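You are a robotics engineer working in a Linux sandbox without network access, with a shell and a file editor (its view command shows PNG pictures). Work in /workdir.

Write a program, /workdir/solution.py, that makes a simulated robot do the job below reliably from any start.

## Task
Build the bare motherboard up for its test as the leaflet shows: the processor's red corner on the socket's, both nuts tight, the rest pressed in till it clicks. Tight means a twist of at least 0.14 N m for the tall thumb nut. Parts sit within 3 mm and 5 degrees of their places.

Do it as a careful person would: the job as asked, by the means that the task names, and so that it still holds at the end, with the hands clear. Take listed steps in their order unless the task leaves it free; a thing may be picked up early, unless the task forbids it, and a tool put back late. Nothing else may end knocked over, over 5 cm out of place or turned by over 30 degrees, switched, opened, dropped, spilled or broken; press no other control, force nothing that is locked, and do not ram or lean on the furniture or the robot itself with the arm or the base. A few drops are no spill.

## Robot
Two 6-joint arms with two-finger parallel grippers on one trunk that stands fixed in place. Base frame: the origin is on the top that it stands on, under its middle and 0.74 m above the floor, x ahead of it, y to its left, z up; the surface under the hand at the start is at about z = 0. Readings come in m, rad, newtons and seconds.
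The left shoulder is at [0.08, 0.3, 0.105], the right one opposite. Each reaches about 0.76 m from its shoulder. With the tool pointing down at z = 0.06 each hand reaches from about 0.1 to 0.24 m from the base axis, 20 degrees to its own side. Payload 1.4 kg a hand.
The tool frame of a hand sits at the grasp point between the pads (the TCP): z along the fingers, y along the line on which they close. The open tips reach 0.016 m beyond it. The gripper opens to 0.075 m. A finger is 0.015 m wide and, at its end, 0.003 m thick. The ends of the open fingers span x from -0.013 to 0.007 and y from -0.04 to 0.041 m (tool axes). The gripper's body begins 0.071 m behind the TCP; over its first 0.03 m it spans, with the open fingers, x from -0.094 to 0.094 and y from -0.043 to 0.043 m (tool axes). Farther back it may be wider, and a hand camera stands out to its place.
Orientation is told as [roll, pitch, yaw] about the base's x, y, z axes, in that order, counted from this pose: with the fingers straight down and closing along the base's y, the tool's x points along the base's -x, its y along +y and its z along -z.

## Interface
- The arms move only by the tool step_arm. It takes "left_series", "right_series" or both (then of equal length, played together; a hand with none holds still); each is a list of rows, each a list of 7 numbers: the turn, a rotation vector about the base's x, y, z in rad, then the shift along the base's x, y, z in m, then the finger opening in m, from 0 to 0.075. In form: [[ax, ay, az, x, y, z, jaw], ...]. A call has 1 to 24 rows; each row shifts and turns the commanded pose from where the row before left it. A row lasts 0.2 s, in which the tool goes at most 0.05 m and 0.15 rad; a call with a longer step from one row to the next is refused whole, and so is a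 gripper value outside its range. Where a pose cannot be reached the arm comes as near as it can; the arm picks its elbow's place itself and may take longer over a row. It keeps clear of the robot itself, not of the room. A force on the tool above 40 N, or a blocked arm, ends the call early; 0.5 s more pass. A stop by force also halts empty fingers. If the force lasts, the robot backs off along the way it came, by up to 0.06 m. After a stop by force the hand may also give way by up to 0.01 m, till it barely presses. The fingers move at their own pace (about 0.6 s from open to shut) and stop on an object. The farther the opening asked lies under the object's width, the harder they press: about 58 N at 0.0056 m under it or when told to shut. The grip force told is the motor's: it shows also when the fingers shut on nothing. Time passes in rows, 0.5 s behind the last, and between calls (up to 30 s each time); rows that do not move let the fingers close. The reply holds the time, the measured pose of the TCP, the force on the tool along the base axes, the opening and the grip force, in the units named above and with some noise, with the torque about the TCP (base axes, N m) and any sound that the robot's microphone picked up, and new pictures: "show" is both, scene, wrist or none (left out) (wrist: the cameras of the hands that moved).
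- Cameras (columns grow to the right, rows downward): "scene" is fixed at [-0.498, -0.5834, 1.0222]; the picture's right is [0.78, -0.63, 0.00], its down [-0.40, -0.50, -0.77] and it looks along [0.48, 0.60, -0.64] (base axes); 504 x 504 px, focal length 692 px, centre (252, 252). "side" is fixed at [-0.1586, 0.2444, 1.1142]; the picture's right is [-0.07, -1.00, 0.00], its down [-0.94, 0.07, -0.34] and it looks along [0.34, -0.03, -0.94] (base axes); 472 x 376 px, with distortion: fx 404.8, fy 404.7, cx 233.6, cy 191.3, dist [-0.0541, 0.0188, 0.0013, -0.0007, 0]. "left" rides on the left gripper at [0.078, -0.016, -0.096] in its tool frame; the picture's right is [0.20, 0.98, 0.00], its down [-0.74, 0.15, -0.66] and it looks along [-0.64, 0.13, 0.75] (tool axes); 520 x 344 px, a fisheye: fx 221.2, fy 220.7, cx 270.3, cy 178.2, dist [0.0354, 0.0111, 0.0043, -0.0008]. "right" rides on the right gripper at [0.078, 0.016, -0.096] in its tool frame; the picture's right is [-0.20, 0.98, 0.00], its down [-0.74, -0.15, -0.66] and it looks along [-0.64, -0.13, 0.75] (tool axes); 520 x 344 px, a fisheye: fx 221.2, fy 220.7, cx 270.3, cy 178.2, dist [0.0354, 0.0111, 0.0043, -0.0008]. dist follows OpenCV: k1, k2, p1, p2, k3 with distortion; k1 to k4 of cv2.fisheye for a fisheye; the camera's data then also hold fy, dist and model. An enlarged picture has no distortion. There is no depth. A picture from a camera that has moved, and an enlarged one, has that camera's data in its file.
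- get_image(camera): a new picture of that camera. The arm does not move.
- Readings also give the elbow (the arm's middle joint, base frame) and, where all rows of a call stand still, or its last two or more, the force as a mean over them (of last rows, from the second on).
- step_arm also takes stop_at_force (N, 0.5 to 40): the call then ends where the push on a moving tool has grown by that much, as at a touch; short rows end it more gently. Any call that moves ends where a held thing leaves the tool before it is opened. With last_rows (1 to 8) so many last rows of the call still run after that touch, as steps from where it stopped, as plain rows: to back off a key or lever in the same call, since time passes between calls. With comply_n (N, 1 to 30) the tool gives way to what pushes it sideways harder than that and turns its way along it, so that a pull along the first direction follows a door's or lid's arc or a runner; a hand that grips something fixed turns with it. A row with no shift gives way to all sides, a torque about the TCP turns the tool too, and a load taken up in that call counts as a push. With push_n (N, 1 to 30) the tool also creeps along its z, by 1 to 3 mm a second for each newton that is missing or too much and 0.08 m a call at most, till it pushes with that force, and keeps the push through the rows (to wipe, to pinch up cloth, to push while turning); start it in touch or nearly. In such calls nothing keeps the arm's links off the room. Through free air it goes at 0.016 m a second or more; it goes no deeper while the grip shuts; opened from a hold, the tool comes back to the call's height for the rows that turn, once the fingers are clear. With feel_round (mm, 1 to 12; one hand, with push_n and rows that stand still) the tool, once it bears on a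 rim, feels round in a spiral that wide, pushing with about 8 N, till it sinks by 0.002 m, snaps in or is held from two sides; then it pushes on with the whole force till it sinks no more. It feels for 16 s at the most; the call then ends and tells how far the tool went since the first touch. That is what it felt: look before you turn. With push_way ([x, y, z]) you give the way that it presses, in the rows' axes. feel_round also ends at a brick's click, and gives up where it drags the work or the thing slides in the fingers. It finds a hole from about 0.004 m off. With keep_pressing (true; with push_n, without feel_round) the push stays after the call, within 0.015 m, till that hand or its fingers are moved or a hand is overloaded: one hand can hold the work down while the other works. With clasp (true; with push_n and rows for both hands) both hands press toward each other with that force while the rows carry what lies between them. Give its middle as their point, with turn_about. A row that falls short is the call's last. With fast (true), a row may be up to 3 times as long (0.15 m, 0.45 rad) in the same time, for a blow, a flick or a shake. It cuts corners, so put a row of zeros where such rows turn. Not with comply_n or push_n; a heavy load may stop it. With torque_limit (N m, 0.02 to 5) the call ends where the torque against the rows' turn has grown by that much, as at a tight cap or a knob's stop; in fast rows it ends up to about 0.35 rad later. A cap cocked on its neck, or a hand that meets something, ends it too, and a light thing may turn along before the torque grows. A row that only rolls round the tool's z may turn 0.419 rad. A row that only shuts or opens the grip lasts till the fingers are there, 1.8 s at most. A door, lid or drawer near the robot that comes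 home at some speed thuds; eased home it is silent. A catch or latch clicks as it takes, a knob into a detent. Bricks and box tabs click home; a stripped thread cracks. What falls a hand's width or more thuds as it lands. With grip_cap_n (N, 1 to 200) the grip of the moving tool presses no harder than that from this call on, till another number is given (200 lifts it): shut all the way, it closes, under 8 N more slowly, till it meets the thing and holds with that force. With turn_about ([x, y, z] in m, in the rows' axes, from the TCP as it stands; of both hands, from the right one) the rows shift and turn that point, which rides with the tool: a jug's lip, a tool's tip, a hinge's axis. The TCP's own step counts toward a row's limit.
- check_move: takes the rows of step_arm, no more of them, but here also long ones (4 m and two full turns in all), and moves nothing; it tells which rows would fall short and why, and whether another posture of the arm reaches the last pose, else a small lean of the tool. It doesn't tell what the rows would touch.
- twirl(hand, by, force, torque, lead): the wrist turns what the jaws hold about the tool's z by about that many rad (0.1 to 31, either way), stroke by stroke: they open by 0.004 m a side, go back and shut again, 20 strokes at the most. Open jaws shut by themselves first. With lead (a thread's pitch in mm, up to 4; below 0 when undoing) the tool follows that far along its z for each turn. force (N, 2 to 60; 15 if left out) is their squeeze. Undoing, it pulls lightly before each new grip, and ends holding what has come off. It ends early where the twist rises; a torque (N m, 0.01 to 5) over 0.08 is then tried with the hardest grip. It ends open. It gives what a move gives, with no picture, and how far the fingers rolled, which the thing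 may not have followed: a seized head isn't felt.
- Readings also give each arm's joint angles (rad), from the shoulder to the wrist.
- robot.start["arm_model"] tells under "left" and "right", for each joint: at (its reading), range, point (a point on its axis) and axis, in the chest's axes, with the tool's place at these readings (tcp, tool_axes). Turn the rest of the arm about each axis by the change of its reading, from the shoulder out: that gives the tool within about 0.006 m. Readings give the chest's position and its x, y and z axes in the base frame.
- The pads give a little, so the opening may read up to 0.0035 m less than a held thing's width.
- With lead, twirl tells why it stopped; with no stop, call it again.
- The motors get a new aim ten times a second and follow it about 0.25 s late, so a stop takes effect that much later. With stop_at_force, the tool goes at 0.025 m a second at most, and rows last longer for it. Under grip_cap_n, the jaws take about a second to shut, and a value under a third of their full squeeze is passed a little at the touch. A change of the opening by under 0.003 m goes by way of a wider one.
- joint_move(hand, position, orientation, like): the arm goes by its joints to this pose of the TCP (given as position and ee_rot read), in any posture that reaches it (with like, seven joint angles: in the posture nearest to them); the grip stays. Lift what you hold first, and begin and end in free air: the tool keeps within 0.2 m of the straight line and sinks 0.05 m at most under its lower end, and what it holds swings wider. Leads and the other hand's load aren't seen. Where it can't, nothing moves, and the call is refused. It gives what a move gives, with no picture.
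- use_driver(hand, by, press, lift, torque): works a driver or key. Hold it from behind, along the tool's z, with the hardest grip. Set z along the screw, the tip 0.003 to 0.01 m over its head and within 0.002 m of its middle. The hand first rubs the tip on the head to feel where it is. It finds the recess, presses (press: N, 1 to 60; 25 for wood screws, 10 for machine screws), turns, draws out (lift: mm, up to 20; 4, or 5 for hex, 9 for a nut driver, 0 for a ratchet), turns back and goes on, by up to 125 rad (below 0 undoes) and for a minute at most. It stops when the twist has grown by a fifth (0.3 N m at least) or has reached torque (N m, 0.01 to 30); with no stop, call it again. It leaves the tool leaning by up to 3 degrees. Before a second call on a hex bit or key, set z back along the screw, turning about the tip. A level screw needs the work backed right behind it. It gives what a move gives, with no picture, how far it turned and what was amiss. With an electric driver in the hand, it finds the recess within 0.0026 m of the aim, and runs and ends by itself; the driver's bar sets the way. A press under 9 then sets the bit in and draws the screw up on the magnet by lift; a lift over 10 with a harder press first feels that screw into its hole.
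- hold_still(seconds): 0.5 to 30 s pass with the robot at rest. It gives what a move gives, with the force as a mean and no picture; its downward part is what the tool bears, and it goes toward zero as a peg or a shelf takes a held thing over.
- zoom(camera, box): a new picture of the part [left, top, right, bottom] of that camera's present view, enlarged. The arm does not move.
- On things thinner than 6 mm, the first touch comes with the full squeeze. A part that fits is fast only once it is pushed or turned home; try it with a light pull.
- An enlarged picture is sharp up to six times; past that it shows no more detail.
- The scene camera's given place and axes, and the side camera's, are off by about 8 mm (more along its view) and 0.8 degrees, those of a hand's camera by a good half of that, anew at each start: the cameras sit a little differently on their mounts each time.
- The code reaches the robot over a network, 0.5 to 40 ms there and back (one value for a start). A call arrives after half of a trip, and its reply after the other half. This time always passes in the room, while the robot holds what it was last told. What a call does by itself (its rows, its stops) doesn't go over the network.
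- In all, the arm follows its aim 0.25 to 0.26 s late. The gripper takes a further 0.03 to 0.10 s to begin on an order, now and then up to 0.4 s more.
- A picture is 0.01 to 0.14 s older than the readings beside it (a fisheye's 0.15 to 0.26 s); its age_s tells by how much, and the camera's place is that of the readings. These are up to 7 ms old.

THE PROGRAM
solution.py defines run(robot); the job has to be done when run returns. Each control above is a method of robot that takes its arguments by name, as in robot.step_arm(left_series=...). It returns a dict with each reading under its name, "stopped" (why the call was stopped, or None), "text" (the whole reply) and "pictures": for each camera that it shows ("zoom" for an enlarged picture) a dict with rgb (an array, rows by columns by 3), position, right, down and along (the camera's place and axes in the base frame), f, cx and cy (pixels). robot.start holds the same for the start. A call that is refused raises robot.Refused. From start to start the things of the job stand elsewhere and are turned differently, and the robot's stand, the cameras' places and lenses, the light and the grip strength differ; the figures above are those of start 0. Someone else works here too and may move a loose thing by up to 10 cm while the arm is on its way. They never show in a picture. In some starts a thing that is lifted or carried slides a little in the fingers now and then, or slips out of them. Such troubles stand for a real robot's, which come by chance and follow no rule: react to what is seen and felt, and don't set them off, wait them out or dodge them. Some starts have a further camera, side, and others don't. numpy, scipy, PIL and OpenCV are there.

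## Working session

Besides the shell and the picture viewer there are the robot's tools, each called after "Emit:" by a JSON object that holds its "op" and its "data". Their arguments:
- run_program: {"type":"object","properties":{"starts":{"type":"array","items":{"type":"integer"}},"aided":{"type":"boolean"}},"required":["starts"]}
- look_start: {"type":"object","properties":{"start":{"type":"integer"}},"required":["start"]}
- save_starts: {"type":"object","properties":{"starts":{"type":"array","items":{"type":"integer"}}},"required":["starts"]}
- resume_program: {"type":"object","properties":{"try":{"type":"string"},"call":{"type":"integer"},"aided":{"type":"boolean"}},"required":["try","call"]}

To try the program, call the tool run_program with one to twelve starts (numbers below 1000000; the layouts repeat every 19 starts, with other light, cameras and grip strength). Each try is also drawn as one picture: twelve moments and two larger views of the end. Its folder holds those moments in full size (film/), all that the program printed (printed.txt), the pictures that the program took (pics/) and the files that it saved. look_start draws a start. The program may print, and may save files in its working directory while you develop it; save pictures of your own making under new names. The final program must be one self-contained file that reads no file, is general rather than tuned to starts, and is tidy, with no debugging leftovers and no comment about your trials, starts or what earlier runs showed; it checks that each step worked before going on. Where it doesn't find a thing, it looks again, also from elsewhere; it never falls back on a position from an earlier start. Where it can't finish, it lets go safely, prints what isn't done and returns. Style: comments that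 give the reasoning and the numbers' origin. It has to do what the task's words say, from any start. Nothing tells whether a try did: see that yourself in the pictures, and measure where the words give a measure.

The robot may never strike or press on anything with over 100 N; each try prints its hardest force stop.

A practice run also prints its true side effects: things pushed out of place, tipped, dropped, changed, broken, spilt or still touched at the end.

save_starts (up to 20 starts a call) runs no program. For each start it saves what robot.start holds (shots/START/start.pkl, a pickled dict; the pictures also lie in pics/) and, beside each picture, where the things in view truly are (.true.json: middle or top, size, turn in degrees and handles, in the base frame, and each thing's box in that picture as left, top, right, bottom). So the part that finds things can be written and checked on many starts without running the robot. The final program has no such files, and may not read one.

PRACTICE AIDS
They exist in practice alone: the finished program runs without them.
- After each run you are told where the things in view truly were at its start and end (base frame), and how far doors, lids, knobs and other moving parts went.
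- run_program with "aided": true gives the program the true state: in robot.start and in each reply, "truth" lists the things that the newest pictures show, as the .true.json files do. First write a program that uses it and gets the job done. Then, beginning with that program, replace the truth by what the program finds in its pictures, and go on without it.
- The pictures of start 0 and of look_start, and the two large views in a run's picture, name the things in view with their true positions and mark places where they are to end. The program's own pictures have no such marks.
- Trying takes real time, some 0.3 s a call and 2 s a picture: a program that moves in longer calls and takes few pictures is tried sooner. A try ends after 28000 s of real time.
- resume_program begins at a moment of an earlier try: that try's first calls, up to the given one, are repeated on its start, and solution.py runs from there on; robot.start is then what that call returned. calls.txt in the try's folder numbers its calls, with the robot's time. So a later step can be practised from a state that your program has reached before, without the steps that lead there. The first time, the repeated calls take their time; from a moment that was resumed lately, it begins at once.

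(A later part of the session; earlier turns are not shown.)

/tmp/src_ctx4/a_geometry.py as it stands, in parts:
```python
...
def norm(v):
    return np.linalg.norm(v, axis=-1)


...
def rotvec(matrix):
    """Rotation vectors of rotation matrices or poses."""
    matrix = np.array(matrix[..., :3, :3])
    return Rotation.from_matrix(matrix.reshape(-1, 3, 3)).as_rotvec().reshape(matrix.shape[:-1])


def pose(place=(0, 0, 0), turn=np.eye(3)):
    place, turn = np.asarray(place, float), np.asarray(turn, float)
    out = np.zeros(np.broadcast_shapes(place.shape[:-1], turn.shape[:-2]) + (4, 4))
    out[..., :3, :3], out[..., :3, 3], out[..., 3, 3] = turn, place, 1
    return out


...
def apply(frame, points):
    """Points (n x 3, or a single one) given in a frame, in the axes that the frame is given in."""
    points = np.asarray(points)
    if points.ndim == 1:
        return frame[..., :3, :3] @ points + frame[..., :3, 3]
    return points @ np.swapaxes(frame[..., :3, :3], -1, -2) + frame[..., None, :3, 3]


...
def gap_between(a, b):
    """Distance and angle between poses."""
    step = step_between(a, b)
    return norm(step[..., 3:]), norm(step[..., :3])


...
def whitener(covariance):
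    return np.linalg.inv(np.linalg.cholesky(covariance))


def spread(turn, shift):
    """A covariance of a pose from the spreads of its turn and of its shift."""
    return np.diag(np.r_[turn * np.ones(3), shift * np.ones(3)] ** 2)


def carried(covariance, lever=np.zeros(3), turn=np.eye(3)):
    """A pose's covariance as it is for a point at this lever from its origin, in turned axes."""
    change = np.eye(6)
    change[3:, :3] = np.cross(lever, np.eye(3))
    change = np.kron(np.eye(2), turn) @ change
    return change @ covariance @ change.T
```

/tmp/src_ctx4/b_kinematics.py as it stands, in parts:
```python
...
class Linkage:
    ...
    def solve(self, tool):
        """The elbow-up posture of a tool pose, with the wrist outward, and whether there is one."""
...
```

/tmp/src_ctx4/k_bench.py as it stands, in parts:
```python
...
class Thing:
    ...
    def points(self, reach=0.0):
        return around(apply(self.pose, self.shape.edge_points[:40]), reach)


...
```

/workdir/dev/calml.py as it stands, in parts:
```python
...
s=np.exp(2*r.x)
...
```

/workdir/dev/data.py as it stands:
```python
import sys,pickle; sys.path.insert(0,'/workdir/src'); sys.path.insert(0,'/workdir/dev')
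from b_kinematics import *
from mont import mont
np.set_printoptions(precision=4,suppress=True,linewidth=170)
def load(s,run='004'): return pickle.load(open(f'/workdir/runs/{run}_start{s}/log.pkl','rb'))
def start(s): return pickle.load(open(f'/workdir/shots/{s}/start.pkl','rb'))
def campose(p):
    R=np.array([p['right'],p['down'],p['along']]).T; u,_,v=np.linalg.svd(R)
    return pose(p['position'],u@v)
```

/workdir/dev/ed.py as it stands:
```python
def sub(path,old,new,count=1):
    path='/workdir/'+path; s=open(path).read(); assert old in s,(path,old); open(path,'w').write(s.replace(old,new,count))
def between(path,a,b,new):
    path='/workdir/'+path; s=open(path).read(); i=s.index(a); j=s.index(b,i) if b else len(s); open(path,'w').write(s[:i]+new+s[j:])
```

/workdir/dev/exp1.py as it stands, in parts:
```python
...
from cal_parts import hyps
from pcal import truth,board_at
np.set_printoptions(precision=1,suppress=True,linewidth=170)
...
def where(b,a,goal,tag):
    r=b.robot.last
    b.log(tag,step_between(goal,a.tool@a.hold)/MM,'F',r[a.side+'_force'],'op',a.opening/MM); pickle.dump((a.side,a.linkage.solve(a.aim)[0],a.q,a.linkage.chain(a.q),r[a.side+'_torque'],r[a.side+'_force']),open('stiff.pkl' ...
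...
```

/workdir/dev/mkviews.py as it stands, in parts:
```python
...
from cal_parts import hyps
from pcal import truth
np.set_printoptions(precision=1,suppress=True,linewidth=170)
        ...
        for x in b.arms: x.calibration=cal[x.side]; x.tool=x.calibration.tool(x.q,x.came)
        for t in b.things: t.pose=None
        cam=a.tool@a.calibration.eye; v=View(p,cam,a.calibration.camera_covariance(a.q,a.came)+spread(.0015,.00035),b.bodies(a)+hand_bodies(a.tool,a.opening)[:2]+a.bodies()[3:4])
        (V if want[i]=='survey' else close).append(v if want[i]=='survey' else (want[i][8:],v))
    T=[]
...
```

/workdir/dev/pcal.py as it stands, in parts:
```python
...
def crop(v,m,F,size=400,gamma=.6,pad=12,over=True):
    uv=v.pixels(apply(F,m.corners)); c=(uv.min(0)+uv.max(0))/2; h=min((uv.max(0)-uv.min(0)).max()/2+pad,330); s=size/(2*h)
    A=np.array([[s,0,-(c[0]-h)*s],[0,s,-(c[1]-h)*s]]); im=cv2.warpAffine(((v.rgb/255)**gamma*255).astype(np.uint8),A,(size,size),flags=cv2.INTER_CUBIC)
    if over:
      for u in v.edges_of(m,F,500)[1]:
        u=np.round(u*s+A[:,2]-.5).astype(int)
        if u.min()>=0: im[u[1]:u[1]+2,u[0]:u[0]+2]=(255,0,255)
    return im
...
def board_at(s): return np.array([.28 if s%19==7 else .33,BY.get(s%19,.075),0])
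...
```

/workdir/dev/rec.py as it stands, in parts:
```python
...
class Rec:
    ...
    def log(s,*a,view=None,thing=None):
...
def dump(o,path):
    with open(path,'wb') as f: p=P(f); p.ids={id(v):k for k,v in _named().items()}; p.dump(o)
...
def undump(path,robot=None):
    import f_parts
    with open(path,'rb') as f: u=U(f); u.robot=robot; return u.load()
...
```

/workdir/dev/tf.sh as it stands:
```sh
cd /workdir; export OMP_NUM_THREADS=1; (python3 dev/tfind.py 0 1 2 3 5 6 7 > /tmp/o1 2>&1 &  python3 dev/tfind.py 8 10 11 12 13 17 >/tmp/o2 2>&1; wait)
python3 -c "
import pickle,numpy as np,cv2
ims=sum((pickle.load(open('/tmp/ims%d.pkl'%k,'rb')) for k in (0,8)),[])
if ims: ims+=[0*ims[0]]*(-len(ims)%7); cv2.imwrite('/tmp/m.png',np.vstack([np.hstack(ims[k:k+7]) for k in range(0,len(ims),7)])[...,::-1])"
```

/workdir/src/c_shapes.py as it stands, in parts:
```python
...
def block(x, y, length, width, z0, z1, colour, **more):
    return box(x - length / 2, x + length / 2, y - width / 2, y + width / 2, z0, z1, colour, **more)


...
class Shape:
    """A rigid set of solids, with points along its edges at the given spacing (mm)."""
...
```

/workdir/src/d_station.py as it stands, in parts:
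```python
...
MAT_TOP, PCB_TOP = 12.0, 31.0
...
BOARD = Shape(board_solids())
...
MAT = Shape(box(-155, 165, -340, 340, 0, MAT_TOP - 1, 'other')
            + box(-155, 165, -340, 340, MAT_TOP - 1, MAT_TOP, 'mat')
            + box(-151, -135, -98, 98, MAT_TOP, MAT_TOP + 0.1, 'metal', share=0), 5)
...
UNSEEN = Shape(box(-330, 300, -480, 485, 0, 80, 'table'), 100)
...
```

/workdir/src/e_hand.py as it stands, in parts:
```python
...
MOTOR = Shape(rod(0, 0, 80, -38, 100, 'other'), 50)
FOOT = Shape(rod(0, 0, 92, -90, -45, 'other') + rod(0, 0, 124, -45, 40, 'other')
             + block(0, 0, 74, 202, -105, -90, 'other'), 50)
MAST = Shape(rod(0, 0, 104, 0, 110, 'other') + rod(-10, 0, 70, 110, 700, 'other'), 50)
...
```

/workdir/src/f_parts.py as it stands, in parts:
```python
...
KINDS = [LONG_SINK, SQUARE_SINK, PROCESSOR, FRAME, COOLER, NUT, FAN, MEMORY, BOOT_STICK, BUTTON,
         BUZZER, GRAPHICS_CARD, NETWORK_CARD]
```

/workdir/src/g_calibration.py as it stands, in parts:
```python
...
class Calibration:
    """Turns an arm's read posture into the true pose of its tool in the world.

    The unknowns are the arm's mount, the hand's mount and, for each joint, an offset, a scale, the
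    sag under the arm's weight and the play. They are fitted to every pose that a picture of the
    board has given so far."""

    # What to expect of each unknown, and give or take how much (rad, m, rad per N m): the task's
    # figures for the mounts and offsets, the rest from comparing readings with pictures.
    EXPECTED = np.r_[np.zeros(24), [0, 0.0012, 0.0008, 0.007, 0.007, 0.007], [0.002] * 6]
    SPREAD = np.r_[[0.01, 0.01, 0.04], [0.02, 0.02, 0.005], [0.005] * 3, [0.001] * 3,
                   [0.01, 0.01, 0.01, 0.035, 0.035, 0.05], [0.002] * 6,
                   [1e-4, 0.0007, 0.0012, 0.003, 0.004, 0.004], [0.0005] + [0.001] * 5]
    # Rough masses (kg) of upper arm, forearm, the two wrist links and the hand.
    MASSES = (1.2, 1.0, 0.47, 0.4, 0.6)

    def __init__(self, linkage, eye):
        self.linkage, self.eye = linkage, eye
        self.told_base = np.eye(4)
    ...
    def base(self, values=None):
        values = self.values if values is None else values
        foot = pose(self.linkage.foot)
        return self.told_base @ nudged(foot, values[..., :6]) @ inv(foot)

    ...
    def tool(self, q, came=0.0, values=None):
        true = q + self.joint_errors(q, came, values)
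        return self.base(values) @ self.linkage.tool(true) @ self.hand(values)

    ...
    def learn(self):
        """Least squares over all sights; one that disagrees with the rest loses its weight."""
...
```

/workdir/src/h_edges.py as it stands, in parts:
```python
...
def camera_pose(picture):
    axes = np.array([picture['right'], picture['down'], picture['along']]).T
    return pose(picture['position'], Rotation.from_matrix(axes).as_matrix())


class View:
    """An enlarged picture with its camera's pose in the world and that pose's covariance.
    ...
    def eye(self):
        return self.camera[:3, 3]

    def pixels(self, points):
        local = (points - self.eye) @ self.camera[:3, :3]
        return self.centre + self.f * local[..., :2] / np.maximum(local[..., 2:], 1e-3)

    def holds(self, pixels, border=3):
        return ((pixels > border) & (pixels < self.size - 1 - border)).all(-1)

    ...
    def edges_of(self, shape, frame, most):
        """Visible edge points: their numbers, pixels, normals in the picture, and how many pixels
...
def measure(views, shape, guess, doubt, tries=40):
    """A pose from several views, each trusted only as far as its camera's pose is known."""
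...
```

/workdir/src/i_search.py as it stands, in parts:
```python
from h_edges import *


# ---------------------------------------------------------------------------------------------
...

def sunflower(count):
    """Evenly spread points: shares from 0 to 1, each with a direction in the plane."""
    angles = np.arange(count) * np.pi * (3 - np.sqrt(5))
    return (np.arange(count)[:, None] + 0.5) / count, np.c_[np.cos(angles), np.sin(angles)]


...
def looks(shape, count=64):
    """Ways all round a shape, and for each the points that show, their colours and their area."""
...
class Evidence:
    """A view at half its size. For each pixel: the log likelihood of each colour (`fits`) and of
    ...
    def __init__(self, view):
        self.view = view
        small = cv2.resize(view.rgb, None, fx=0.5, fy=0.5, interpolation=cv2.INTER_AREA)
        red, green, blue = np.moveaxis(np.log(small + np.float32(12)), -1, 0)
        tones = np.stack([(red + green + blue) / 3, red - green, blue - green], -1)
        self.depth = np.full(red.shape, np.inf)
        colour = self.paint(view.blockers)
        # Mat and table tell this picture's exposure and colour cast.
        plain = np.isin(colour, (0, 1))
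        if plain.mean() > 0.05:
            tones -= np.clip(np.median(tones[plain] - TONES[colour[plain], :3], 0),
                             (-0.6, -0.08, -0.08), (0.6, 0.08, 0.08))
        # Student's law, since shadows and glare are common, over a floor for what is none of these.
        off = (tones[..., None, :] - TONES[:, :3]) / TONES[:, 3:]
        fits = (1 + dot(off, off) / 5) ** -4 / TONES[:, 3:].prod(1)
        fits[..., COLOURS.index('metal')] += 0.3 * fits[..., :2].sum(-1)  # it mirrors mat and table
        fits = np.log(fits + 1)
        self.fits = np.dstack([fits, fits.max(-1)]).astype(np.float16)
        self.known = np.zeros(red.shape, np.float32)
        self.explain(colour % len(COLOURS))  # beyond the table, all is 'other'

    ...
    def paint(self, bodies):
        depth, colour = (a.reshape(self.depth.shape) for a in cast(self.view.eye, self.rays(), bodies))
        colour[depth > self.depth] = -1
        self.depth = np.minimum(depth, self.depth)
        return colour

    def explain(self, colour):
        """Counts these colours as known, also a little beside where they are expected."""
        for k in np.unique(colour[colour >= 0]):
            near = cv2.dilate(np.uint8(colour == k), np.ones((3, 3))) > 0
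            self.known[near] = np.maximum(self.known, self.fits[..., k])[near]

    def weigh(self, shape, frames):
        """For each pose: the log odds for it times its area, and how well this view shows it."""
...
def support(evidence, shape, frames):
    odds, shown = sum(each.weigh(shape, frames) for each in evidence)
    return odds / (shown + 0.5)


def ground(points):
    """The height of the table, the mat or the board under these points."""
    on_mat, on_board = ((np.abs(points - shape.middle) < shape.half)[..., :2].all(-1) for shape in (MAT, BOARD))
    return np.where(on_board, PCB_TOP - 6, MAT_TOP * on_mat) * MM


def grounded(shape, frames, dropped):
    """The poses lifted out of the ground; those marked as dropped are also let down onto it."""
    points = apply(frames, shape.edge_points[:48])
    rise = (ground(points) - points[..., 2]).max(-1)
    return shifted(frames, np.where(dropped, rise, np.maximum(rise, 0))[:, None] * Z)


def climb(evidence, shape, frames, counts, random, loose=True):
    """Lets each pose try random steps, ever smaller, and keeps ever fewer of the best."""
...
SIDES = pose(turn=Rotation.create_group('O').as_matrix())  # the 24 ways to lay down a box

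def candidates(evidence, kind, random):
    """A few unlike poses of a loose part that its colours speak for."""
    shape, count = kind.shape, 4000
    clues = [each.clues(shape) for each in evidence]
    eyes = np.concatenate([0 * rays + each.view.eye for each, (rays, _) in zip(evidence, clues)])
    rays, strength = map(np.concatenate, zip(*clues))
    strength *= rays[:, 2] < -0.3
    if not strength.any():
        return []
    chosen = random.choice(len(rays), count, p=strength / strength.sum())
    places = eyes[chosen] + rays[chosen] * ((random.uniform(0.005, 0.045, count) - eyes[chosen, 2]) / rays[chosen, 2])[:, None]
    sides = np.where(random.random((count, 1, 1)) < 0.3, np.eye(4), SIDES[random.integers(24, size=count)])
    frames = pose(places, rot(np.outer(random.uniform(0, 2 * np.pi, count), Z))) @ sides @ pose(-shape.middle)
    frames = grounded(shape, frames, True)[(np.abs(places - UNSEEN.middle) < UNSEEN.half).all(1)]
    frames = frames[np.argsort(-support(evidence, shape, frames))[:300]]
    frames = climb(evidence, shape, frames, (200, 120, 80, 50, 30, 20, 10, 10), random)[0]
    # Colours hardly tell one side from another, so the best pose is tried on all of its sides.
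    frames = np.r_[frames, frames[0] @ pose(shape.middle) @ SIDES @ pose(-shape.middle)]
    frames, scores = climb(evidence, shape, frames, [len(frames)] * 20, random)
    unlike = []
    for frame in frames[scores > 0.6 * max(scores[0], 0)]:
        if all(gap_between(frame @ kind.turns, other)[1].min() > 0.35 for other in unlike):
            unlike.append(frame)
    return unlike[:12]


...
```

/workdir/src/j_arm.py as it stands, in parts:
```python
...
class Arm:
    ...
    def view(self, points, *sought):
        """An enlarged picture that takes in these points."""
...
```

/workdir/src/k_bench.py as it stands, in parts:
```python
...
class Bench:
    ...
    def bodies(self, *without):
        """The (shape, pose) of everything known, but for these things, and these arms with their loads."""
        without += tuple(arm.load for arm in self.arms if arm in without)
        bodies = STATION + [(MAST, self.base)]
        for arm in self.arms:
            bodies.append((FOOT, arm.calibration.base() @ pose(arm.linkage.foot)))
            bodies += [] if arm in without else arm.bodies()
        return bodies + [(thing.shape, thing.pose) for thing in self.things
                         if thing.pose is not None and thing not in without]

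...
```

View /tmp/m.png

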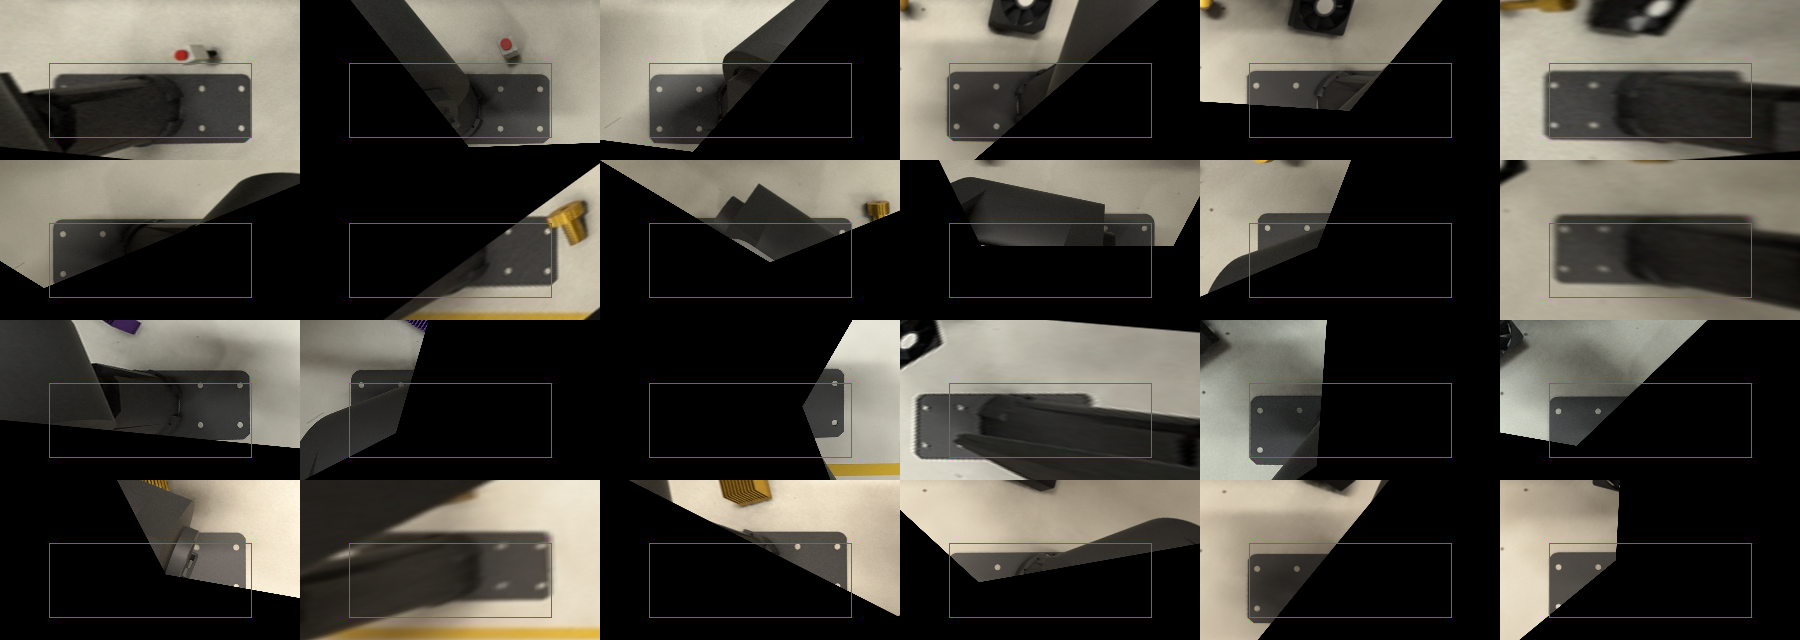

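```bash
cd /workdir; export OMP_NUM_THREADS=1; cat > /tmp/f.py <<'E'
import sys; sys.path.insert(0,'/workdir/dev')
from rec import *
from i_search import *
np.set_printoptions(precision=1,suppress=True,linewidth=170)
C=undump('/workdir/dev/calchk.pkl'); Vs=[]; sd=[]
for (run,side),d in C.items():
    o=d['cal']; S=d['S']; c=Calibration(o.linkage,o.eye); c.told_base=o.told_base
    c.sights=[(s['q'],s['came'],s['cam'],whitener(2*s['D']+spread(.0015,.00035))) for s in S]; c.learn(); Vs.append(c.values); sd.append(np.sqrt(np.diag(c.covariance)))
    print(run,side,len(S),c.values[:6]*1e3,c.values[12:18]*1e3)
print((np.mean(Vs,0)*1e3).reshape(6,6)); print((np.std(Vs,0)*1e3).reshape(6,6)); print((np.mean(sd,0)*1e3).reshape(6,6))
E
python3 /tmp/f.py; cat dev/calml.py
```

```text
9_0 right 10 [ -0.5 -16.3  -2.5 -11.1  14.1  -3.5] [ -0.2   2.   -6.9  18.2 -16.9 -14.9]
9_0 left 24 [  1.1 -11.3   7.4 -19.9  14.3   0.9] [  0.5  -0.7  -2.6 -21.9  27.3  61.4]
9_1 right 15 [ -4.  -13.9  -0.9  -9.1  11.1  -1. ] [ -0.1  -3.4   3.7  12.8 -15.4  45. ]
9_1 left 18 [  1.6 -13.3  -5.2  -6.2  14.1  -0.2] [ -0.3  -1.2   6.2  23.9 -13.4  20.8]
9_2 right 16 [  7.3 -15.7   3.5 -26.2  21.3   1.4] [  0.2  -1.2   2.3 -52.6  33.7 -79.2]
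9_2 left 17 [  0.2 -17.8  12.4 -22.   17.8   0.4] [  0.8   3.1   3.5 -37.1  41.1 -18.2]
9_3 right 13 [ -1.2 -25.8   0.6 -17.3  15.5  -0.8] [  0.   12.2   0.4 -15.5  -0.7 -20.8]
9_3 left 14 [  1.6 -19.2  -5.7  -9.1  14.5  -1.8] [ -0.4   1.4  -1.3  17.4 -16.    3.8]
9_5 right 18 [ -3.9 -22.3  -9.6  -3.8  13.8  -2.7] [ -0.6   1.7   2.9  34.9 -45.1 -35.3]
9_5 left 16 [ -0.1 -14.8   0.3 -29.7  14.    1.1] [  0.   -3.1   1.3 -64.6  -9.7 -23.8]
9_6 right 21 [ -0.1 -29.1   6.4  -7.5  16.   -2.9] [ 0.4  8.4  7.2 19.4 21.8 28.2]
9_6 left 17 [  5.8 -15.9  10.6 -19.6  18.4   0.7] [  0.7  -0.4   1.8 -24.6  42.8 -30. ]
9_7 right 14 [  3.3 -19.   13.3 -11.   19.8  -1.1] [  0.8  -2.8   2.6   8.3  47.5 -60.2]
9_7 left 13 [  1.8 -20.8  -4.7 -15.5  11.7  -1.4] [ -0.3  -1.2   2.1 -11.5 -22.4  28.3]
9_8 right 17 [ -2.5 -13.2   5.4  -7.1  12.1  -2.2] [  0.3  -4.2   0.5  27.   12.7 103.7]
9_8 left 18 [ -4.1 -11.9  -5.3 -28.4  10.8   0.3] [ -0.3  -4.6  -0.8 -56.1 -36.2  24.7]
9_10 right 11 [ -4.5 -21.5  -2.2 -14.7  14.9  -1.5] [-0.1  5.5 -4.3  1.5 -4.9  8.9]
9_10 left 24 [ -1.8 -12.6  -6.6 -20.7  13.6  -0.3] [ -0.4   1.4  -5.  -21.7 -27.7  -6.5]
9_11 right 15 [ -5.7 -13.   -8.1 -22.9  12.9  -0.9] [ -0.5 -10.7   2.6 -41.1 -30.4  32.6]
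9_11 left 18 [ -2.8 -15.   -2.3  -1.8  13.1  -1. ] [ -0.1   1.3   6.1  41.3 -15.3   4.7]
9_12 right 12 [  0.8 -18.4  -2.5 -10.6  17.4  -1.5] [ -0.2   0.7   2.6  10.2  -2.9 -41.9]
9_12 left 18 [ -0.6 -14.3  -1.6 -22.6  13.   -1.7] [ -0.1  -6.4  -0.2 -33.7  -9.2  18.3]
9_13 right 15 [ -3.2 -18.    3.8  -2.7  19.2  -1.3] [  0.2  -0.9   6.1  40.7  24.4 -32.6]
9_13 left 15 [  3.3 -16.2   5.7 -12.8  21.3  -1.5] [   0.4    1.6   -2.9    3.6   28.4 -114.2]
8_6 right 14 [ -1.8 -28.2   4.    6.6   1.3  -2.2] [ 0.3 10.2  5.  17.8 22.2 26.5]
8_6 left 16 [  5.  -18.3  11.6  -4.8   2.9  -0.2] [  0.7   2.9  -0.5 -21.9  43.1 -28.7]
8_13 right 21 [ -1.1 -16.9   5.1  12.8   3.7  -1.7] [  0.3  -0.2   5.7  40.   25.1 -31.2]
8_13 left 19 [  0.3 -16.5   5.9   2.2   6.   -2.3] [   0.4    0.1   -3.8    7.3   27.1 -113.5]
8_17 right 13 [ -0.5 -17.3   0.9   4.6   1.   -0.1] [  0.1  -4.7   7.5   3.    4.8 -15.3]
8_17 left 26 [ -2.2 -22.5 -13.    4.5  -2.5  -2.1] [ -0.8   8.4  -0.7  16.8 -43.4  20.6]
[[ -0.3 -17.6   0.9 -10.9  12.6  -1. ]
 [  0.1   1.9  -0.1  -0.2   0.   -0.4]
 [  0.1   0.5   1.4  -1.9   3.1  -8. ]
 [  0.5  -0.5  -0.4   0.   -0.5   0. ]
 [  0.    0.8   0.8   5.8   7.6   6.8]
 [  2.1   2.    2.    1.8   2.3   1.9]]
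[[ 3.1  4.4  6.6 10.7  6.   1.2]
 [ 5.1  3.3  0.6  0.2  0.2  0.3]
 [ 0.4  4.8  3.7 29.5 27.1 46.3]
 [ 0.7  0.3  0.7  0.3  0.4  0.2]
 [ 0.   0.2  0.4  0.9  0.6  0.2]
 [ 0.2  0.2  0.   0.3  0.3  0.1]]
[[2.5 2.4 9.8 0.7 0.6 1.3]
 [0.9 1.  4.9 0.2 0.3 0.5]
 [9.7 4.6 6.7 6.2 1.2 5. ]
 [1.3 1.9 1.4 1.7 1.7 0.5]
 [0.1 0.4 1.  2.2 3.6 4. ]
 [0.3 1.  1.  0.8 0.8 1. ]]
import sys; sys.path.insert(0,'/workdir/dev')
from rec import *
from m_handle import *
from scipy.optimize import minimize
from scipy.linalg import block_diag
import copy
np.set_printoptions(precision=2,suppress=True,linewidth=200)
out=undump('/workdir/dev/calchk.pkl'); sets=[]; GG=[]; bad=[]
for key,e in out.items():
    c=e['cal']; S=e['S']; q=np.array([s['q'] for s in S]); c6=np.array([s['c6'] for s in S]); cams=np.array([s['cam'] for s in S]); n=len(S)
    c.sights=[(s['q'],s['c6'][0],s['cam'],whitener(s['D']+spread(.002,.0004))) for s in S]; c.learn()
    C=c.camera(q,c6[:,0],c.varied()[:,None]); J=step_between(C[0],C[1:])/1e-6; r=step_between(C[0],cams)
    ok=np.array([norm(s[3]@x)<7 for s,x in zip(c.sights,r)]); y=r+np.einsum('v,vni->ni',c.values,J)
    G={}; G['base']=J[:6]*c.SPREAD[:6,None,None]/.001
    G['handrot']=J[6:9]; G['handpos']=J[9:12]; Jq=J[12:18]
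    for j in range(6):
        G['off%d'%j]=Jq[j:j+1]; G['sag%d'%j]=J[30+j:31+j]; G['came%d'%j]=(Jq[j]*c6[:,j,None])[None]
        if j: G['play%d'%j]=J[36+j:37+j]
        for h in (1,2,3): G['wave%d_%d'%(h,j)]=np.array([Jq[j]*f(h*q[:,j,None]) for f in (np.sin,np.cos)])
        G['scale%d'%j]=(Jq[j]*q[:,j,None])[None]
        G['white%d'%j]=np.eye(n)[:,:,None]*Jq[j]
    tool,pts,ax=c.linkage.chain(q); B=c.base()[:3,:3]
    G['len']=np.array([np.c_[0*pts[:,0],unit(pts[:,k+1]-pts[:,k])@B.T] for k in range(4)])
    G['skew']=np.array([np.c_[w@B.T,np.cross(w@B.T,C[0][:,:3,3]-apply(c.base(),pts[:,k+1]))] for k in range(4) for w in [unit(pts[:,k+1]-pts[:,k])]])
    G['wrot']=np.array([np.eye(n)[i][:,None]*np.eye(6)[k] for i in range(n) for k in range(3)]); G['wpos']=np.array([np.eye(n)[i][:,None]*np.eye(6)[k] for i in range(n) for k in range(3,6)])
    K={k:(lambda A:A.T@A)(v[:,ok].reshape(len(v),-1)) for k,v in G.items()}
    for t in ('board','other'): K['meas'+t]=block_diag(*[s['D']*((s['tag']=='board')==(t=='board')) for s,o in zip(S,ok) if o])*1e6
    GG.append({k:v[:,ok].reshape(len(v),-1) for k,v in G.items()}); bad+=[(key,s['tag'],s.get('v'),(x*1e3).round(0)) for s,x,o in zip(S,r,ok) if not o]
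    sets.append((y[ok].ravel()*1e3,np.array(list(K.values())))); names=list(K)
def f(x):
    s=np.exp(2*x); L=0; g=np.zeros(len(x))
    for y,K in sets:
        C=np.tensordot(s,K,1); Ci=np.linalg.inv(C); a=Ci@y; L+=.5*(y@a+np.linalg.slogdet(C)[1]); g+=s*np.tensordot(K,Ci-np.outer(a,a),2)
    return L,g
x0=np.log([30 if n.startswith('off') else 1 for n in names]); r=minimize(f,x0,jac=True,method='L-BFGS-B',bounds=[(-4,5)]*len(x0),options=dict(maxiter=150))
print('\n',r.fun,' '.join('%s=%.2f'%(n,np.exp(x)) for n,x in sorted(zip(names,r.x))))

s=np.exp(2*r.x)
keys=['came0','came4','len','skew','handrot','handpos']+['%s%d'%(t,j) for t in('play','sag','scale','off') for j in range(1,6)]
for side in (0,1):
    H=0;g=0
    for (y,K),G in list(zip(sets,GG))[side::2]:
        Ci=np.linalg.inv(np.tensordot(s,K,1)); A=np.concatenate([G[k] for k in keys]); H=H+A@Ci@A.T; g=g+A@Ci@y
    H=np.linalg.inv(H+1e-3*np.eye(len(g))); m=H@g; sd=np.sqrt(np.diag(H)); nm=sum(([k]*len(GG[0][k]) for k in keys),[])
    print(' '.join('%s=%.1f(%.1f)'%x for x in zip(nm,m,sd)))
for b in bad[:45]: print(*b)
```

```bash
cd /workdir; export OMP_NUM_THREADS=1; cat > /tmp/f.py <<'E'
import sys; sys.path.insert(0,'/workdir/dev')
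from rec import *
from i_search import *
from pcal import board_at
np.set_printoptions(precision=1,suppress=True,linewidth=170)
C=undump('/workdir/dev/calchk.pkl'); cs={}
Calibration.EXPECTED[1]=-.018; Calibration.SPREAD[:2]=.005
for (run,side),d in C.items():
    o=d['cal']; S=d['S']; c=Calibration(o.linkage,o.eye); c.told_base=o.told_base
    c.sights=[(s['q'],s['came'],s['cam'],whitener(2*s['D']+spread(.0015,.00035))) for s in S[:9]]; c.learn(); cs[run,side]=c
for x,y in ((.3,.3),(.4,.3),(.35,.15),(.35,.2)):
  E=[]
  for run in sorted({k[0] for k in cs}):
    rd=[];tr=[]
    for side,s in (('left',1),('right',-1)):
        c=cs[run,side]; T=pose((x,s*y,.08),np.diag([-1.,1,-1])); rd.append(T[:3,3]); tr.append(c.tool(c.linkage.solve(T)[0])[:3,3])
    d=tr[0]-tr[1]; yaw=np.arctan2(-d[0],d[1]); E.append(np.r_[yaw,np.mean(tr,0)-rot(Z*yaw)@np.mean(rd,0)+board_at(int(run[2:]))]*1e3)
  print(x,y,np.mean(E,0),np.std(E,0))
E
python3 /tmp/f.py
```

```text
0.3 0.3 [-0.9  0.7  0.3  0.8] [1.7 0.5 1.1 0.3]
0.4 0.3 [-0.8  0.7  0.3  1.1] [1.4 0.5 0.6 0.3]
0.35 0.15 [ 1.4  0.8 -1.7  0.3] [5.3 0.7 4.  0.4]
0.35 0.2 [ 0.   0.7 -0.9  0.7] [2.8 0.5 2.5 0.3]
```

```bash
cd /workdir; export OMP_NUM_THREADS=1
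cat > /tmp/e.py <<'E'
import sys; sys.path.insert(0,'/workdir/dev')
from ed import *
sub('src/e_hand.py',"""FOOT = Shape(rod(0, 0, 92, -90, -45, 'other') + rod(0, 0, 124, -45, 40, 'other')
             + block(0, 0, 74, 202, -105, -90, 'other'), 50)""","""FOOT = Shape(rod(0, 0, 84, -103, -45, 'other') + rod(0, 0, 124, -45, 40, 'other')
             + block(0, 0, 78, 204, -105, -102, 'metal'), 50)""")
sub('src/g_calibration.py',"EXPECTED = np.r_[np.zeros(24), ","EXPECTED = np.r_[0, -0.018, np.zeros(22), ")
sub('src/g_calibration.py',"SPREAD = np.r_[[0.01, 0.01, 0.04], [0.02, 0.02, 0.005]","SPREAD = np.r_[[0.005, 0.006, 0.04], [0.03, 0.03, 0.003]")
between('src/i_search.py','def candidates',None,'''def candidates(evidence, kind, random, barred):
    """A few unlike poses of a loose part that its colours speak for, away from barred places."""
    shape, count = kind.shape, 4000
    clues = [each.clues(shape) for each in evidence]
    eyes = np.concatenate([0 * rays + each.view.eye for each, (rays, _) in zip(evidence, clues)])
    rays, strength = map(np.concatenate, zip(*clues))
    heights = random.uniform(0.005, 0.05, len(rays))
    places = eyes + rays * ((heights - eyes[:, 2]) / np.minimum(rays[:, 2], -0.01))[:, None]
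    strength *= (np.abs(places - UNSEEN.middle) < UNSEEN.half).all(1)
    for place in barred:
        strength *= norm(places - place) > shape.radius + 20 * MM
    if not strength.any():
        return []
    places = places[random.choice(len(rays), count, p=strength / strength.sum())]
    sides = np.where(random.random((count, 1, 1)) < 0.3, np.eye(4), SIDES[random.integers(24, size=count)])
    frames = pose(places, rot(np.outer(random.uniform(0, 2 * np.pi, count), Z))) @ sides @ pose(-shape.middle)
    frames = grounded(shape, frames, True)
    frames = frames[np.argsort(-support(evidence, shape, frames))[:300]]
    frames = climb(evidence, shape, frames, (200, 120, 80, 50, 30, 20, 10, 10), random)[0]
    # Colours hardly tell one side from another, so the best pose is tried on all of its sides.
    frames = np.r_[frames, frames[0] @ pose(shape.middle) @ SIDES @ pose(-shape.middle)]
    frames, scores = climb(evidence, shape, frames, [len(frames)] * 20, random)
    unlike = []
    for frame in frames[scores > 0.6 * max(scores[0], 0)]:
        if all(gap_between(frame @ kind.turns, other)[1].min() > 0.35 for other in unlike):
            unlike.append(frame)
    return unlike[:12]


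Sighting = namedtuple('Sighting', 'worth pose doubt', defaults=(0.0, None, None))


def best_fit(evidence, shape, guesses, doubt):
    """The guess that edges and colours bear out best, as measured, with a worth from 0 to about 1."""
    best, best_merit = Sighting(), -np.inf
    for guess in guesses:
        shown = np.array([each.weigh(shape, guess[None])[1, 0] for each in evidence])
        sharp = shown * [each.view.f / norm(each.view.eye - guess[:3, 3]) for each in evidence]
        views = [evidence[k].view for k in np.argsort(-sharp)[:3] if sharp[k] > 0.4 * sharp.max()]
        if shown.sum() < 0.4:
            continue
        frame, left, qualities = measure(views, shape, guess, carried(doubt, -guess[:3, :3] @ shape.middle))
        odds = support(evidence, shape, frame[None])[0] / looks(shape)[3].mean()
        # A plain underside fits wherever the top does, so it counts how many edges a pose explains.
        edges = np.mean([len(view.edges_of(shape, frame, 9999)[0]) for view in views]) / len(shape.edge_points)
        merit = (qualities.mean() - 0.45) * np.sqrt(edges / 0.4) + 0.2 * odds + 0.06 * (frame[2, 2] > 0.8)
        best_fit.all.append((frame, qualities.mean(), odds, edges, merit))  # DEV
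        if merit > best_merit:
            best, best_merit = Sighting(qualities.mean(), frame, left), merit
            best_fit.odds = odds  # DEV
    return best


best_fit.all = []  # DEV


def seek(evidence, kind, random, barred=()):
    """The best sighting of a loose part. Look-alikes are passed over, one place after another."""
    sightings, barred = [Sighting()], list(barred)
    while len(sightings) < 6 and sightings[-1].worth < 0.8:
        guesses = candidates(evidence, kind, random, barred)
        if not guesses:
            break
        sightings.append(best_fit(evidence, kind.shape, guesses, spread(0.1, 2 * MM)))
        barred.append(apply(guesses[0], kind.shape.middle))
    return max(sightings, key=lambda sighting: sighting.worth)


def board_by_colour(view):
    """Where the view, laid flat, is most like a blue board on a green mat whose ports are on the
    far side; and how much of the board shows there."""
    cell, count = 5 * MM, 160
    grid = np.dstack([*np.mgrid[-count:count + 1, -count:count + 1] * cell, np.full((2 * count + 1,) * 2, PCB_TOP * MM)])
    _, red, blue = np.moveaxis(tones_of(view.smooth), -1, 0)
    flat = cv2.remap(np.float32(np.dstack([(red < -0.12) & (blue > 0.06), red < -0.12])) - np.float32(0.3),
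                     np.float32(view.pixels(grid)), None, cv2.INTER_LINEAR)
    finds = []
    for yaw in np.arange(-44, 45, 2) * DEG:
        local = grid[count // 2:-count // 2, count // 2:-count // 2] @ rot(Z * yaw)
        board, mat = (np.float32(covers(shape, local)) for shape in (BOARD, MAT))
        blueness = cv2.filter2D(flat[..., 0], -1, board / board.sum(), borderType=cv2.BORDER_CONSTANT)
        score = blueness + cv2.filter2D(flat[..., 1], -1, mat / mat.sum(), borderType=cv2.BORDER_CONSTANT)
        at = np.unravel_index(np.argmax(score), score.shape)
        finds.append((score[at], pose(grid[at] * [1, 1, 0], rot(Z * yaw)), blueness[at] / 0.7))
    return max(finds, key=lambda find: find[0])[1:]
''')
sub('src/i_search.py',"from h_edges import *\n","from h_edges import *\nfrom collections import namedtuple\n")
sub('src/i_search.py','''        small = cv2.resize(view.rgb, None, fx=0.5, fy=0.5, interpolation=cv2.INTER_AREA)
        red, green, blue = np.moveaxis(np.log(small + np.float32(12)), -1, 0)
        tones = np.stack([(red + green + blue) / 3, red - green, blue - green], -1)
        self.depth = np.full(red.shape, np.inf)
''','''        tones = tones_of(cv2.resize(view.rgb, None, fx=0.5, fy=0.5, interpolation=cv2.INTER_AREA))
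        self.depth = np.full(tones.shape[:2], np.inf, np.float32)
''')
sub('src/i_search.py',"np.zeros(red.shape, np.float32)","np.zeros(self.depth.shape, np.float32)")
sub('src/i_search.py','def sunflower','''def tones_of(rgb):
    red, green, blue = np.moveaxis(np.log(rgb + np.float32(12)), -1, 0)
    return np.stack([(red + green + blue) / 3, red - green, blue - green], -1)


def sunflower''')
between('src/i_search.py','def ground(','def grounded','''def covers(shape, points):
    """Which points lie over or under the shape's bounding box."""
    return (np.abs(points - shape.middle) < shape.half)[..., :2].all(-1)


def ground(points):
    """The height of the table, the mat or the board under these points."""
    return np.where(covers(BOARD, points), PCB_TOP, MAT_TOP * covers(MAT, points)) * MM


''')
sub('src/i_search.py',"strength *= (np.abs(places - UNSEEN.middle) < UNSEEN.half).all(1)","strength *= covers(UNSEEN, places)")
sub('dev/mkviews.py',"        for t in b.things: t.pose=None\n","        for t in b.things: t.pose=None\n        b.base=pose(-board_at(st))\n")
sub('dev/mkviews.py',"import truth","import truth,board_at")
sub('src/k_bench.py',"arm.calibration.base() @ pose(arm.linkage.foot)","self.base @ pose(arm.linkage.foot)")
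open('/workdir/dev/tfind.py','w').write('''import sys; sys.path.insert(0,'/workdir/dev')
from rec import *
from i_search import *
from pcal import crop
np.set_printoptions(precision=2,suppress=True,linewidth=170)
def err(K,F,T):
    c=[(norm(apply(F,K.shape.middle)-t['at'])/MM,gap_between(F@K.turns,G)[1].min()/DEG,q) for k,G,q,t in T if k is K]
    return min(c) if c else (-1,-1,-1)
if __name__=='__main__':
  ims=[]; stats=[]
  for st in map(int,sys.argv[1:]):
    V,close,T=undump('/workdir/dev/views%d.pkl'%st); t0=time.time(); E=[Evidence(v) for v in V]; t1=time.time(); rng=np.random.default_rng(0); out=[]
    left=[K for K in sorted(KINDS,key=lambda k:-looks(k.shape)[3].mean()) for _ in K.seats]
    def rep(K,s,tag=''):
        e=err(K,s.pose,T); o=support(E,K.shape,s.pose[None])[0]/looks(K.shape)[3].mean(); bad=e[0]>5 or e[1]>20
        stats.append((st,tag,K.name,[(err(K,a[0],T),)+a[1:] for a in best_fit.all])); best_fit.all=[]
        if (bad and not (tag and s.worth<.5)) or (not bad and s.worth<.7): out.append('%s%s q%.2f o%.1f'%(tag,K.name[:4],s.worth,o)+(' %.0fmm %.0f° r%.1f!!'%e if bad else ''))
    def known(K,F):
        for x in E: x.explain(np.where(x.paint([(K.shape,F)])<0,-1,len(COLOURS)-1))
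    for K in KINDS:
        for h in K.holders:
            s=best_fit(E,K.shape,pose(h,rot(np.outer(np.arange(4)*np.pi/2,Z))),spread(.02,.0007)); rep(K,s,'H')
            if s.worth>.6: left.remove(K); known(K,s.pose)
    for K in left:
            s=seek(E,K,rng); F=s.pose
            if F is None: out.append(K.name+' NONE'); continue
            rep(K,s)
            if err(K,F,T)[0]>5 or err(K,F,T)[1]>20:
                e=max(E,key=lambda e:e.weigh(K.shape,F[None])[0,0]); im=crop(e.view,K.shape,F,200,pad=40); cv2.putText(im,'%d %s %s'%(st,K.name[:4],(F[:3,3]*1e3).astype(int)),(0,12),0,.4,(255,0,0)); ims.append(im)
            known(K,F)
    print(st,'%.0f %.0f'%(t1-t0,time.time()-t1),'; '.join(out))
  pickle.dump(ims,open('/tmp/ims%s.pkl'%sys.argv[1],'wb')); pickle.dump(stats,open('/tmp/stats%s.pkl'%sys.argv[1],'wb'))
''')
E
python3 /tmp/e.py; python3 dev/mkviews.py; bash dev/tf.sh; cat /tmp/o1 /tmp/o2
cat > /tmp/f.py <<'E'
import sys; sys.path.insert(0,'/workdir/dev')
from rec import *
from i_search import *
from pcal import board_at
import data
np.set_printoptions(precision=0,suppress=True,linewidth=170)
for st in range(20):
    s=data.start(st); o=[]
    for c in ('scene','side'):
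        if c in s['pictures']:
            p=s['pictures'][c]; t=time.time(); F,b=board_by_colour(View(p,camera_pose(p),None)); o+=[c,(F[:2,3]-board_at(st)[:2])/MM,round(rotvec(F)[2]/DEG),'%.2f %.1fs'%(b,time.time()-t)]
    print(st,*o)
E
python3 /tmp/f.py
```

```text
[[ 2.3  2.4  1.1  0.3  0.3  0.4]
 [ 5.3  6.5  3.8  1.6  1.1  1. ]
 [ 9.9 20.4 26.   2.4 12.7  8.7]]
0 2 9 
1 2 11 star q0.64 o0.6 163mm 97° r0.8!!; buzz q0.38 o1.9 570mm 97° r0.9!!
2 2 12 Hproc q0.86 o-0.2 1mm 90° r0.9!!; squa q0.85 o1.8 2mm 172° r0.7!!; buzz q0.44 o1.7 349mm 102° r0.9!!
3 2 8 
5 2 11 star q0.90 o0.9 1mm 88° r0.9!!; buzz q0.45 o1.8 220mm 117° r0.9!!
6 2 14 long q0.62 o0.8; star q0.66 o0.6 447mm 162° r0.8!!; buzz q0.24 o2.5 727mm 105° r0.9!!
7 2 8 
8 2 14 fan q0.90 o1.9 2mm 179° r0.9!!; star q0.57 o0.6 417mm 178° r0.9!!; buzz q0.23 o2.3 671mm 114° r0.9!!
10 2 8 
11 2 8 star q0.82 o-0.0 2mm 89° r0.8!!
12 2 16 long q0.77 o1.2 7mm 1° r0.8!!; buzz q0.75 o1.7 0mm 35° r0.7!!
13 2 7 fan q0.89 o2.4 1mm 178° r0.8!!
17 2 10 long q0.82 o1.1 6mm 2° r0.9!!; buzz q0.37 o1.0 342mm 108° r0.9!!
0 scene [-10. -10.] 0 0.52 0.5s side [   5. -490.] 2 0.63 0.5s
1 scene [-15.  -5.] 0 0.43 0.5s side [  45. -395.] 8 0.88 0.5s
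2 scene [-5. 15.] 0 0.47 0.5s side [  40. -405.] 10 0.88 0.5s
3 scene [ -5. -10.] 0 0.29 0.5s side [   0. -490.] -42 0.86 0.5s
4 scene [-15.   5.] 0 0.51 0.5s side [  45. -445.] 16 0.63 0.5s
5 scene [ 0. -5.] 0 0.50 0.5s side [  20. -420.] 0 0.92 0.5s
6 scene [-5. 30.] 0 0.53 0.5s side [10.  0.] 0 -0.05 0.5s
7 scene [   5. -495.] 6 0.78 0.5s side [  30. -495.] 16 0.60 0.5s
8 scene [-10. -25.] 0 0.33 0.5s side [  25. -455.] -34 0.86 0.5s
9 scene [ -5. -15.] 0 0.48 0.5s side [   0. -405.] 2 0.84 0.5s
10 scene [-5. 15.] 0 0.52 0.5s side [  15. -495.] 0 0.54 0.5s
11 scene [20.  5.] 0 0.37 0.5s side [  -5. -420.] 0 0.72 0.5s
12 scene [-645. -685.] 24 0.00 0.5s side [  10. -480.] 0 0.71 0.5s
13 scene [-15.  -5.] 0 0.53 0.5s side [  10. -460.] 2 0.89 0.5s
14 scene [-40. -10.] 0 0.53 0.5s side [  45. -485.] 0 0.72 0.5s
15 scene [  0. -15.] 0 0.48 0.5s side [  15. -480.] 0 0.73 0.5s
16 scene [-20. -10.] 0 0.35 0.5s side [  20. -430.] -10 0.90 0.5s
17 scene [10. 10.] 0 0.45 0.5s side [  10. -475.] -42 0.87 0.5s
18 scene [  15. -475.] 0 0.75 0.5s side [  10. -460.] -44 0.91 0.5s
19 scene [ 5. -5.] 0 0.54 0.5s side [   5. -395.] 2 0.91 0.5s
```

View /tmp/m.png

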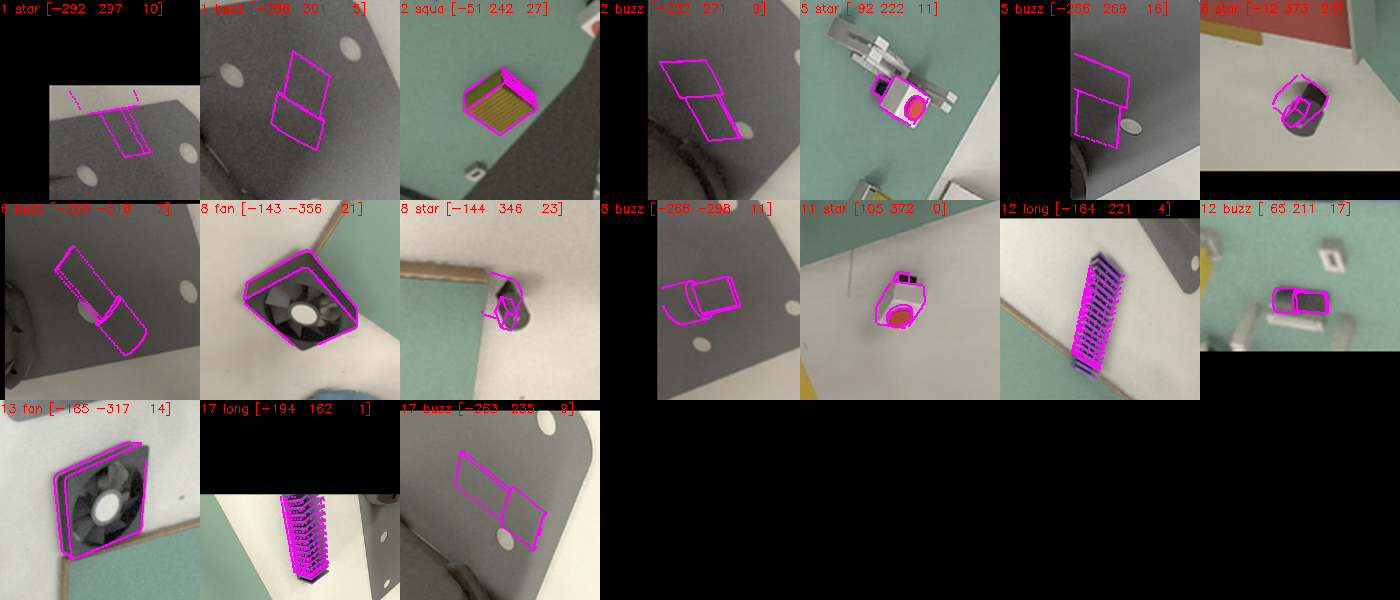

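```bash
cd /workdir; export OMP_NUM_THREADS=1; cat > /tmp/g.py <<'E'
import sys; sys.path.insert(0,'/workdir/dev')
from rec import *
from i_search import *
from pcal import board_at
import data
np.set_printoptions(precision=2,suppress=True,linewidth=170)
r=np.random.default_rng(0)
for st in (0,1,3,6,7,8,12,16,18):
    s=data.start(st); o=[]
    for c in ('scene',):
            p=s['pictures'][c]; v=View(p,camera_pose(p),None); T=tones_of(v.smooth); B=board_at(st)
            def at(lo,hi):
                u=v.pixels(B+r.uniform(lo,hi,(500,3))*MM); u=u[v.holds(u)].astype(int); return np.median(T[u[:,1],u[:,0]],0)
            w=np.median(T[T[...,0]>np.percentile(T[...,0],70)],0)
            o+=[c,w,'pcb',at((-60,-80,31),(80,80,31))-w,'mat',at((-100,-200,12),(80,-130,12))-w,'shirt',at((-50,-540,100),(50,-440,100))-w]
    print(st,*o)
ims=[]
for st in (1,6,8):
    V,close,T=undump('/workdir/dev/views%d.pkl'%st); E=[Evidence(v) for v in V]; c=[]
    for x in E:
        x.explain(np.where(x.paint([(K.shape,F) for K,F,_,_ in T if K not in(BUTTON,BUZZER)])<0,-1,len(COLOURS)-1))
        o=np.clip(x.fits[...,2]-x.known-1,0,2); im=cv2.resize(x.view.rgb,(260,260)); im[o>1]=im[o>1]//2+np.uint8([127,0,0]); c.append((o.sum(),im))
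    ims.append(np.hstack([i for _,i in sorted(c,key=lambda x:-x[0])[:7]]))
cv2.imwrite('/tmp/m2.png',np.vstack(ims)[...,::-1])
E
python3 /tmp/g.py
```

```text
0 scene [ 5.19  0.01 -0.11] pcb [-0.91 -0.26  0.31] mat [-0.48 -0.32 -0.06] shirt [-0.5  -0.02  0.06]
1 scene [ 5.32  0.05 -0.11] pcb [-0.8  -0.27  0.31] mat [-0.52 -0.31 -0.08] shirt [-0.97 -0.41  0.25]
3 scene [ 5.17  0.03 -0.11] pcb [-0.7  -0.18  0.25] mat [-0.62 -0.31 -0.06] shirt [-0.93 -0.02  0.05]
6 scene [ 5.13  0.02 -0.12] pcb [-0.81 -0.27  0.31] mat [-0.26 -0.01  0.04] shirt [-1.11 -0.41  0.25]
7 scene [ 5.18  0.03 -0.12] pcb [-0.7  -0.02  0.06] mat [-0.59 -0.32 -0.05] shirt [-0.79 -0.39  0.25]
8 scene [ 5.47  0.06 -0.11] pcb [-0.81 -0.23  0.29] mat [-0.61 -0.29 -0.08] shirt [-0.98 -0.37  0.23]
12 scene [ 5.05  0.11 -0.13] pcb [-0.48 -0.15  0.23] mat [-0.5  -0.31 -0.06] shirt [-0.67 -0.02  0.06]
16 scene [ 5.18  0.06 -0.12] pcb [-0.87 -0.26  0.29] mat [-0.86 -0.02  0.04] shirt [-0.96 -0.41  0.25]
18 scene [ 5.16  0.05 -0.08] pcb [-0.86 -0.22  0.27] mat [-0.18 -0.01  0.04] shirt [-1.03 -0.39  0.24]
```

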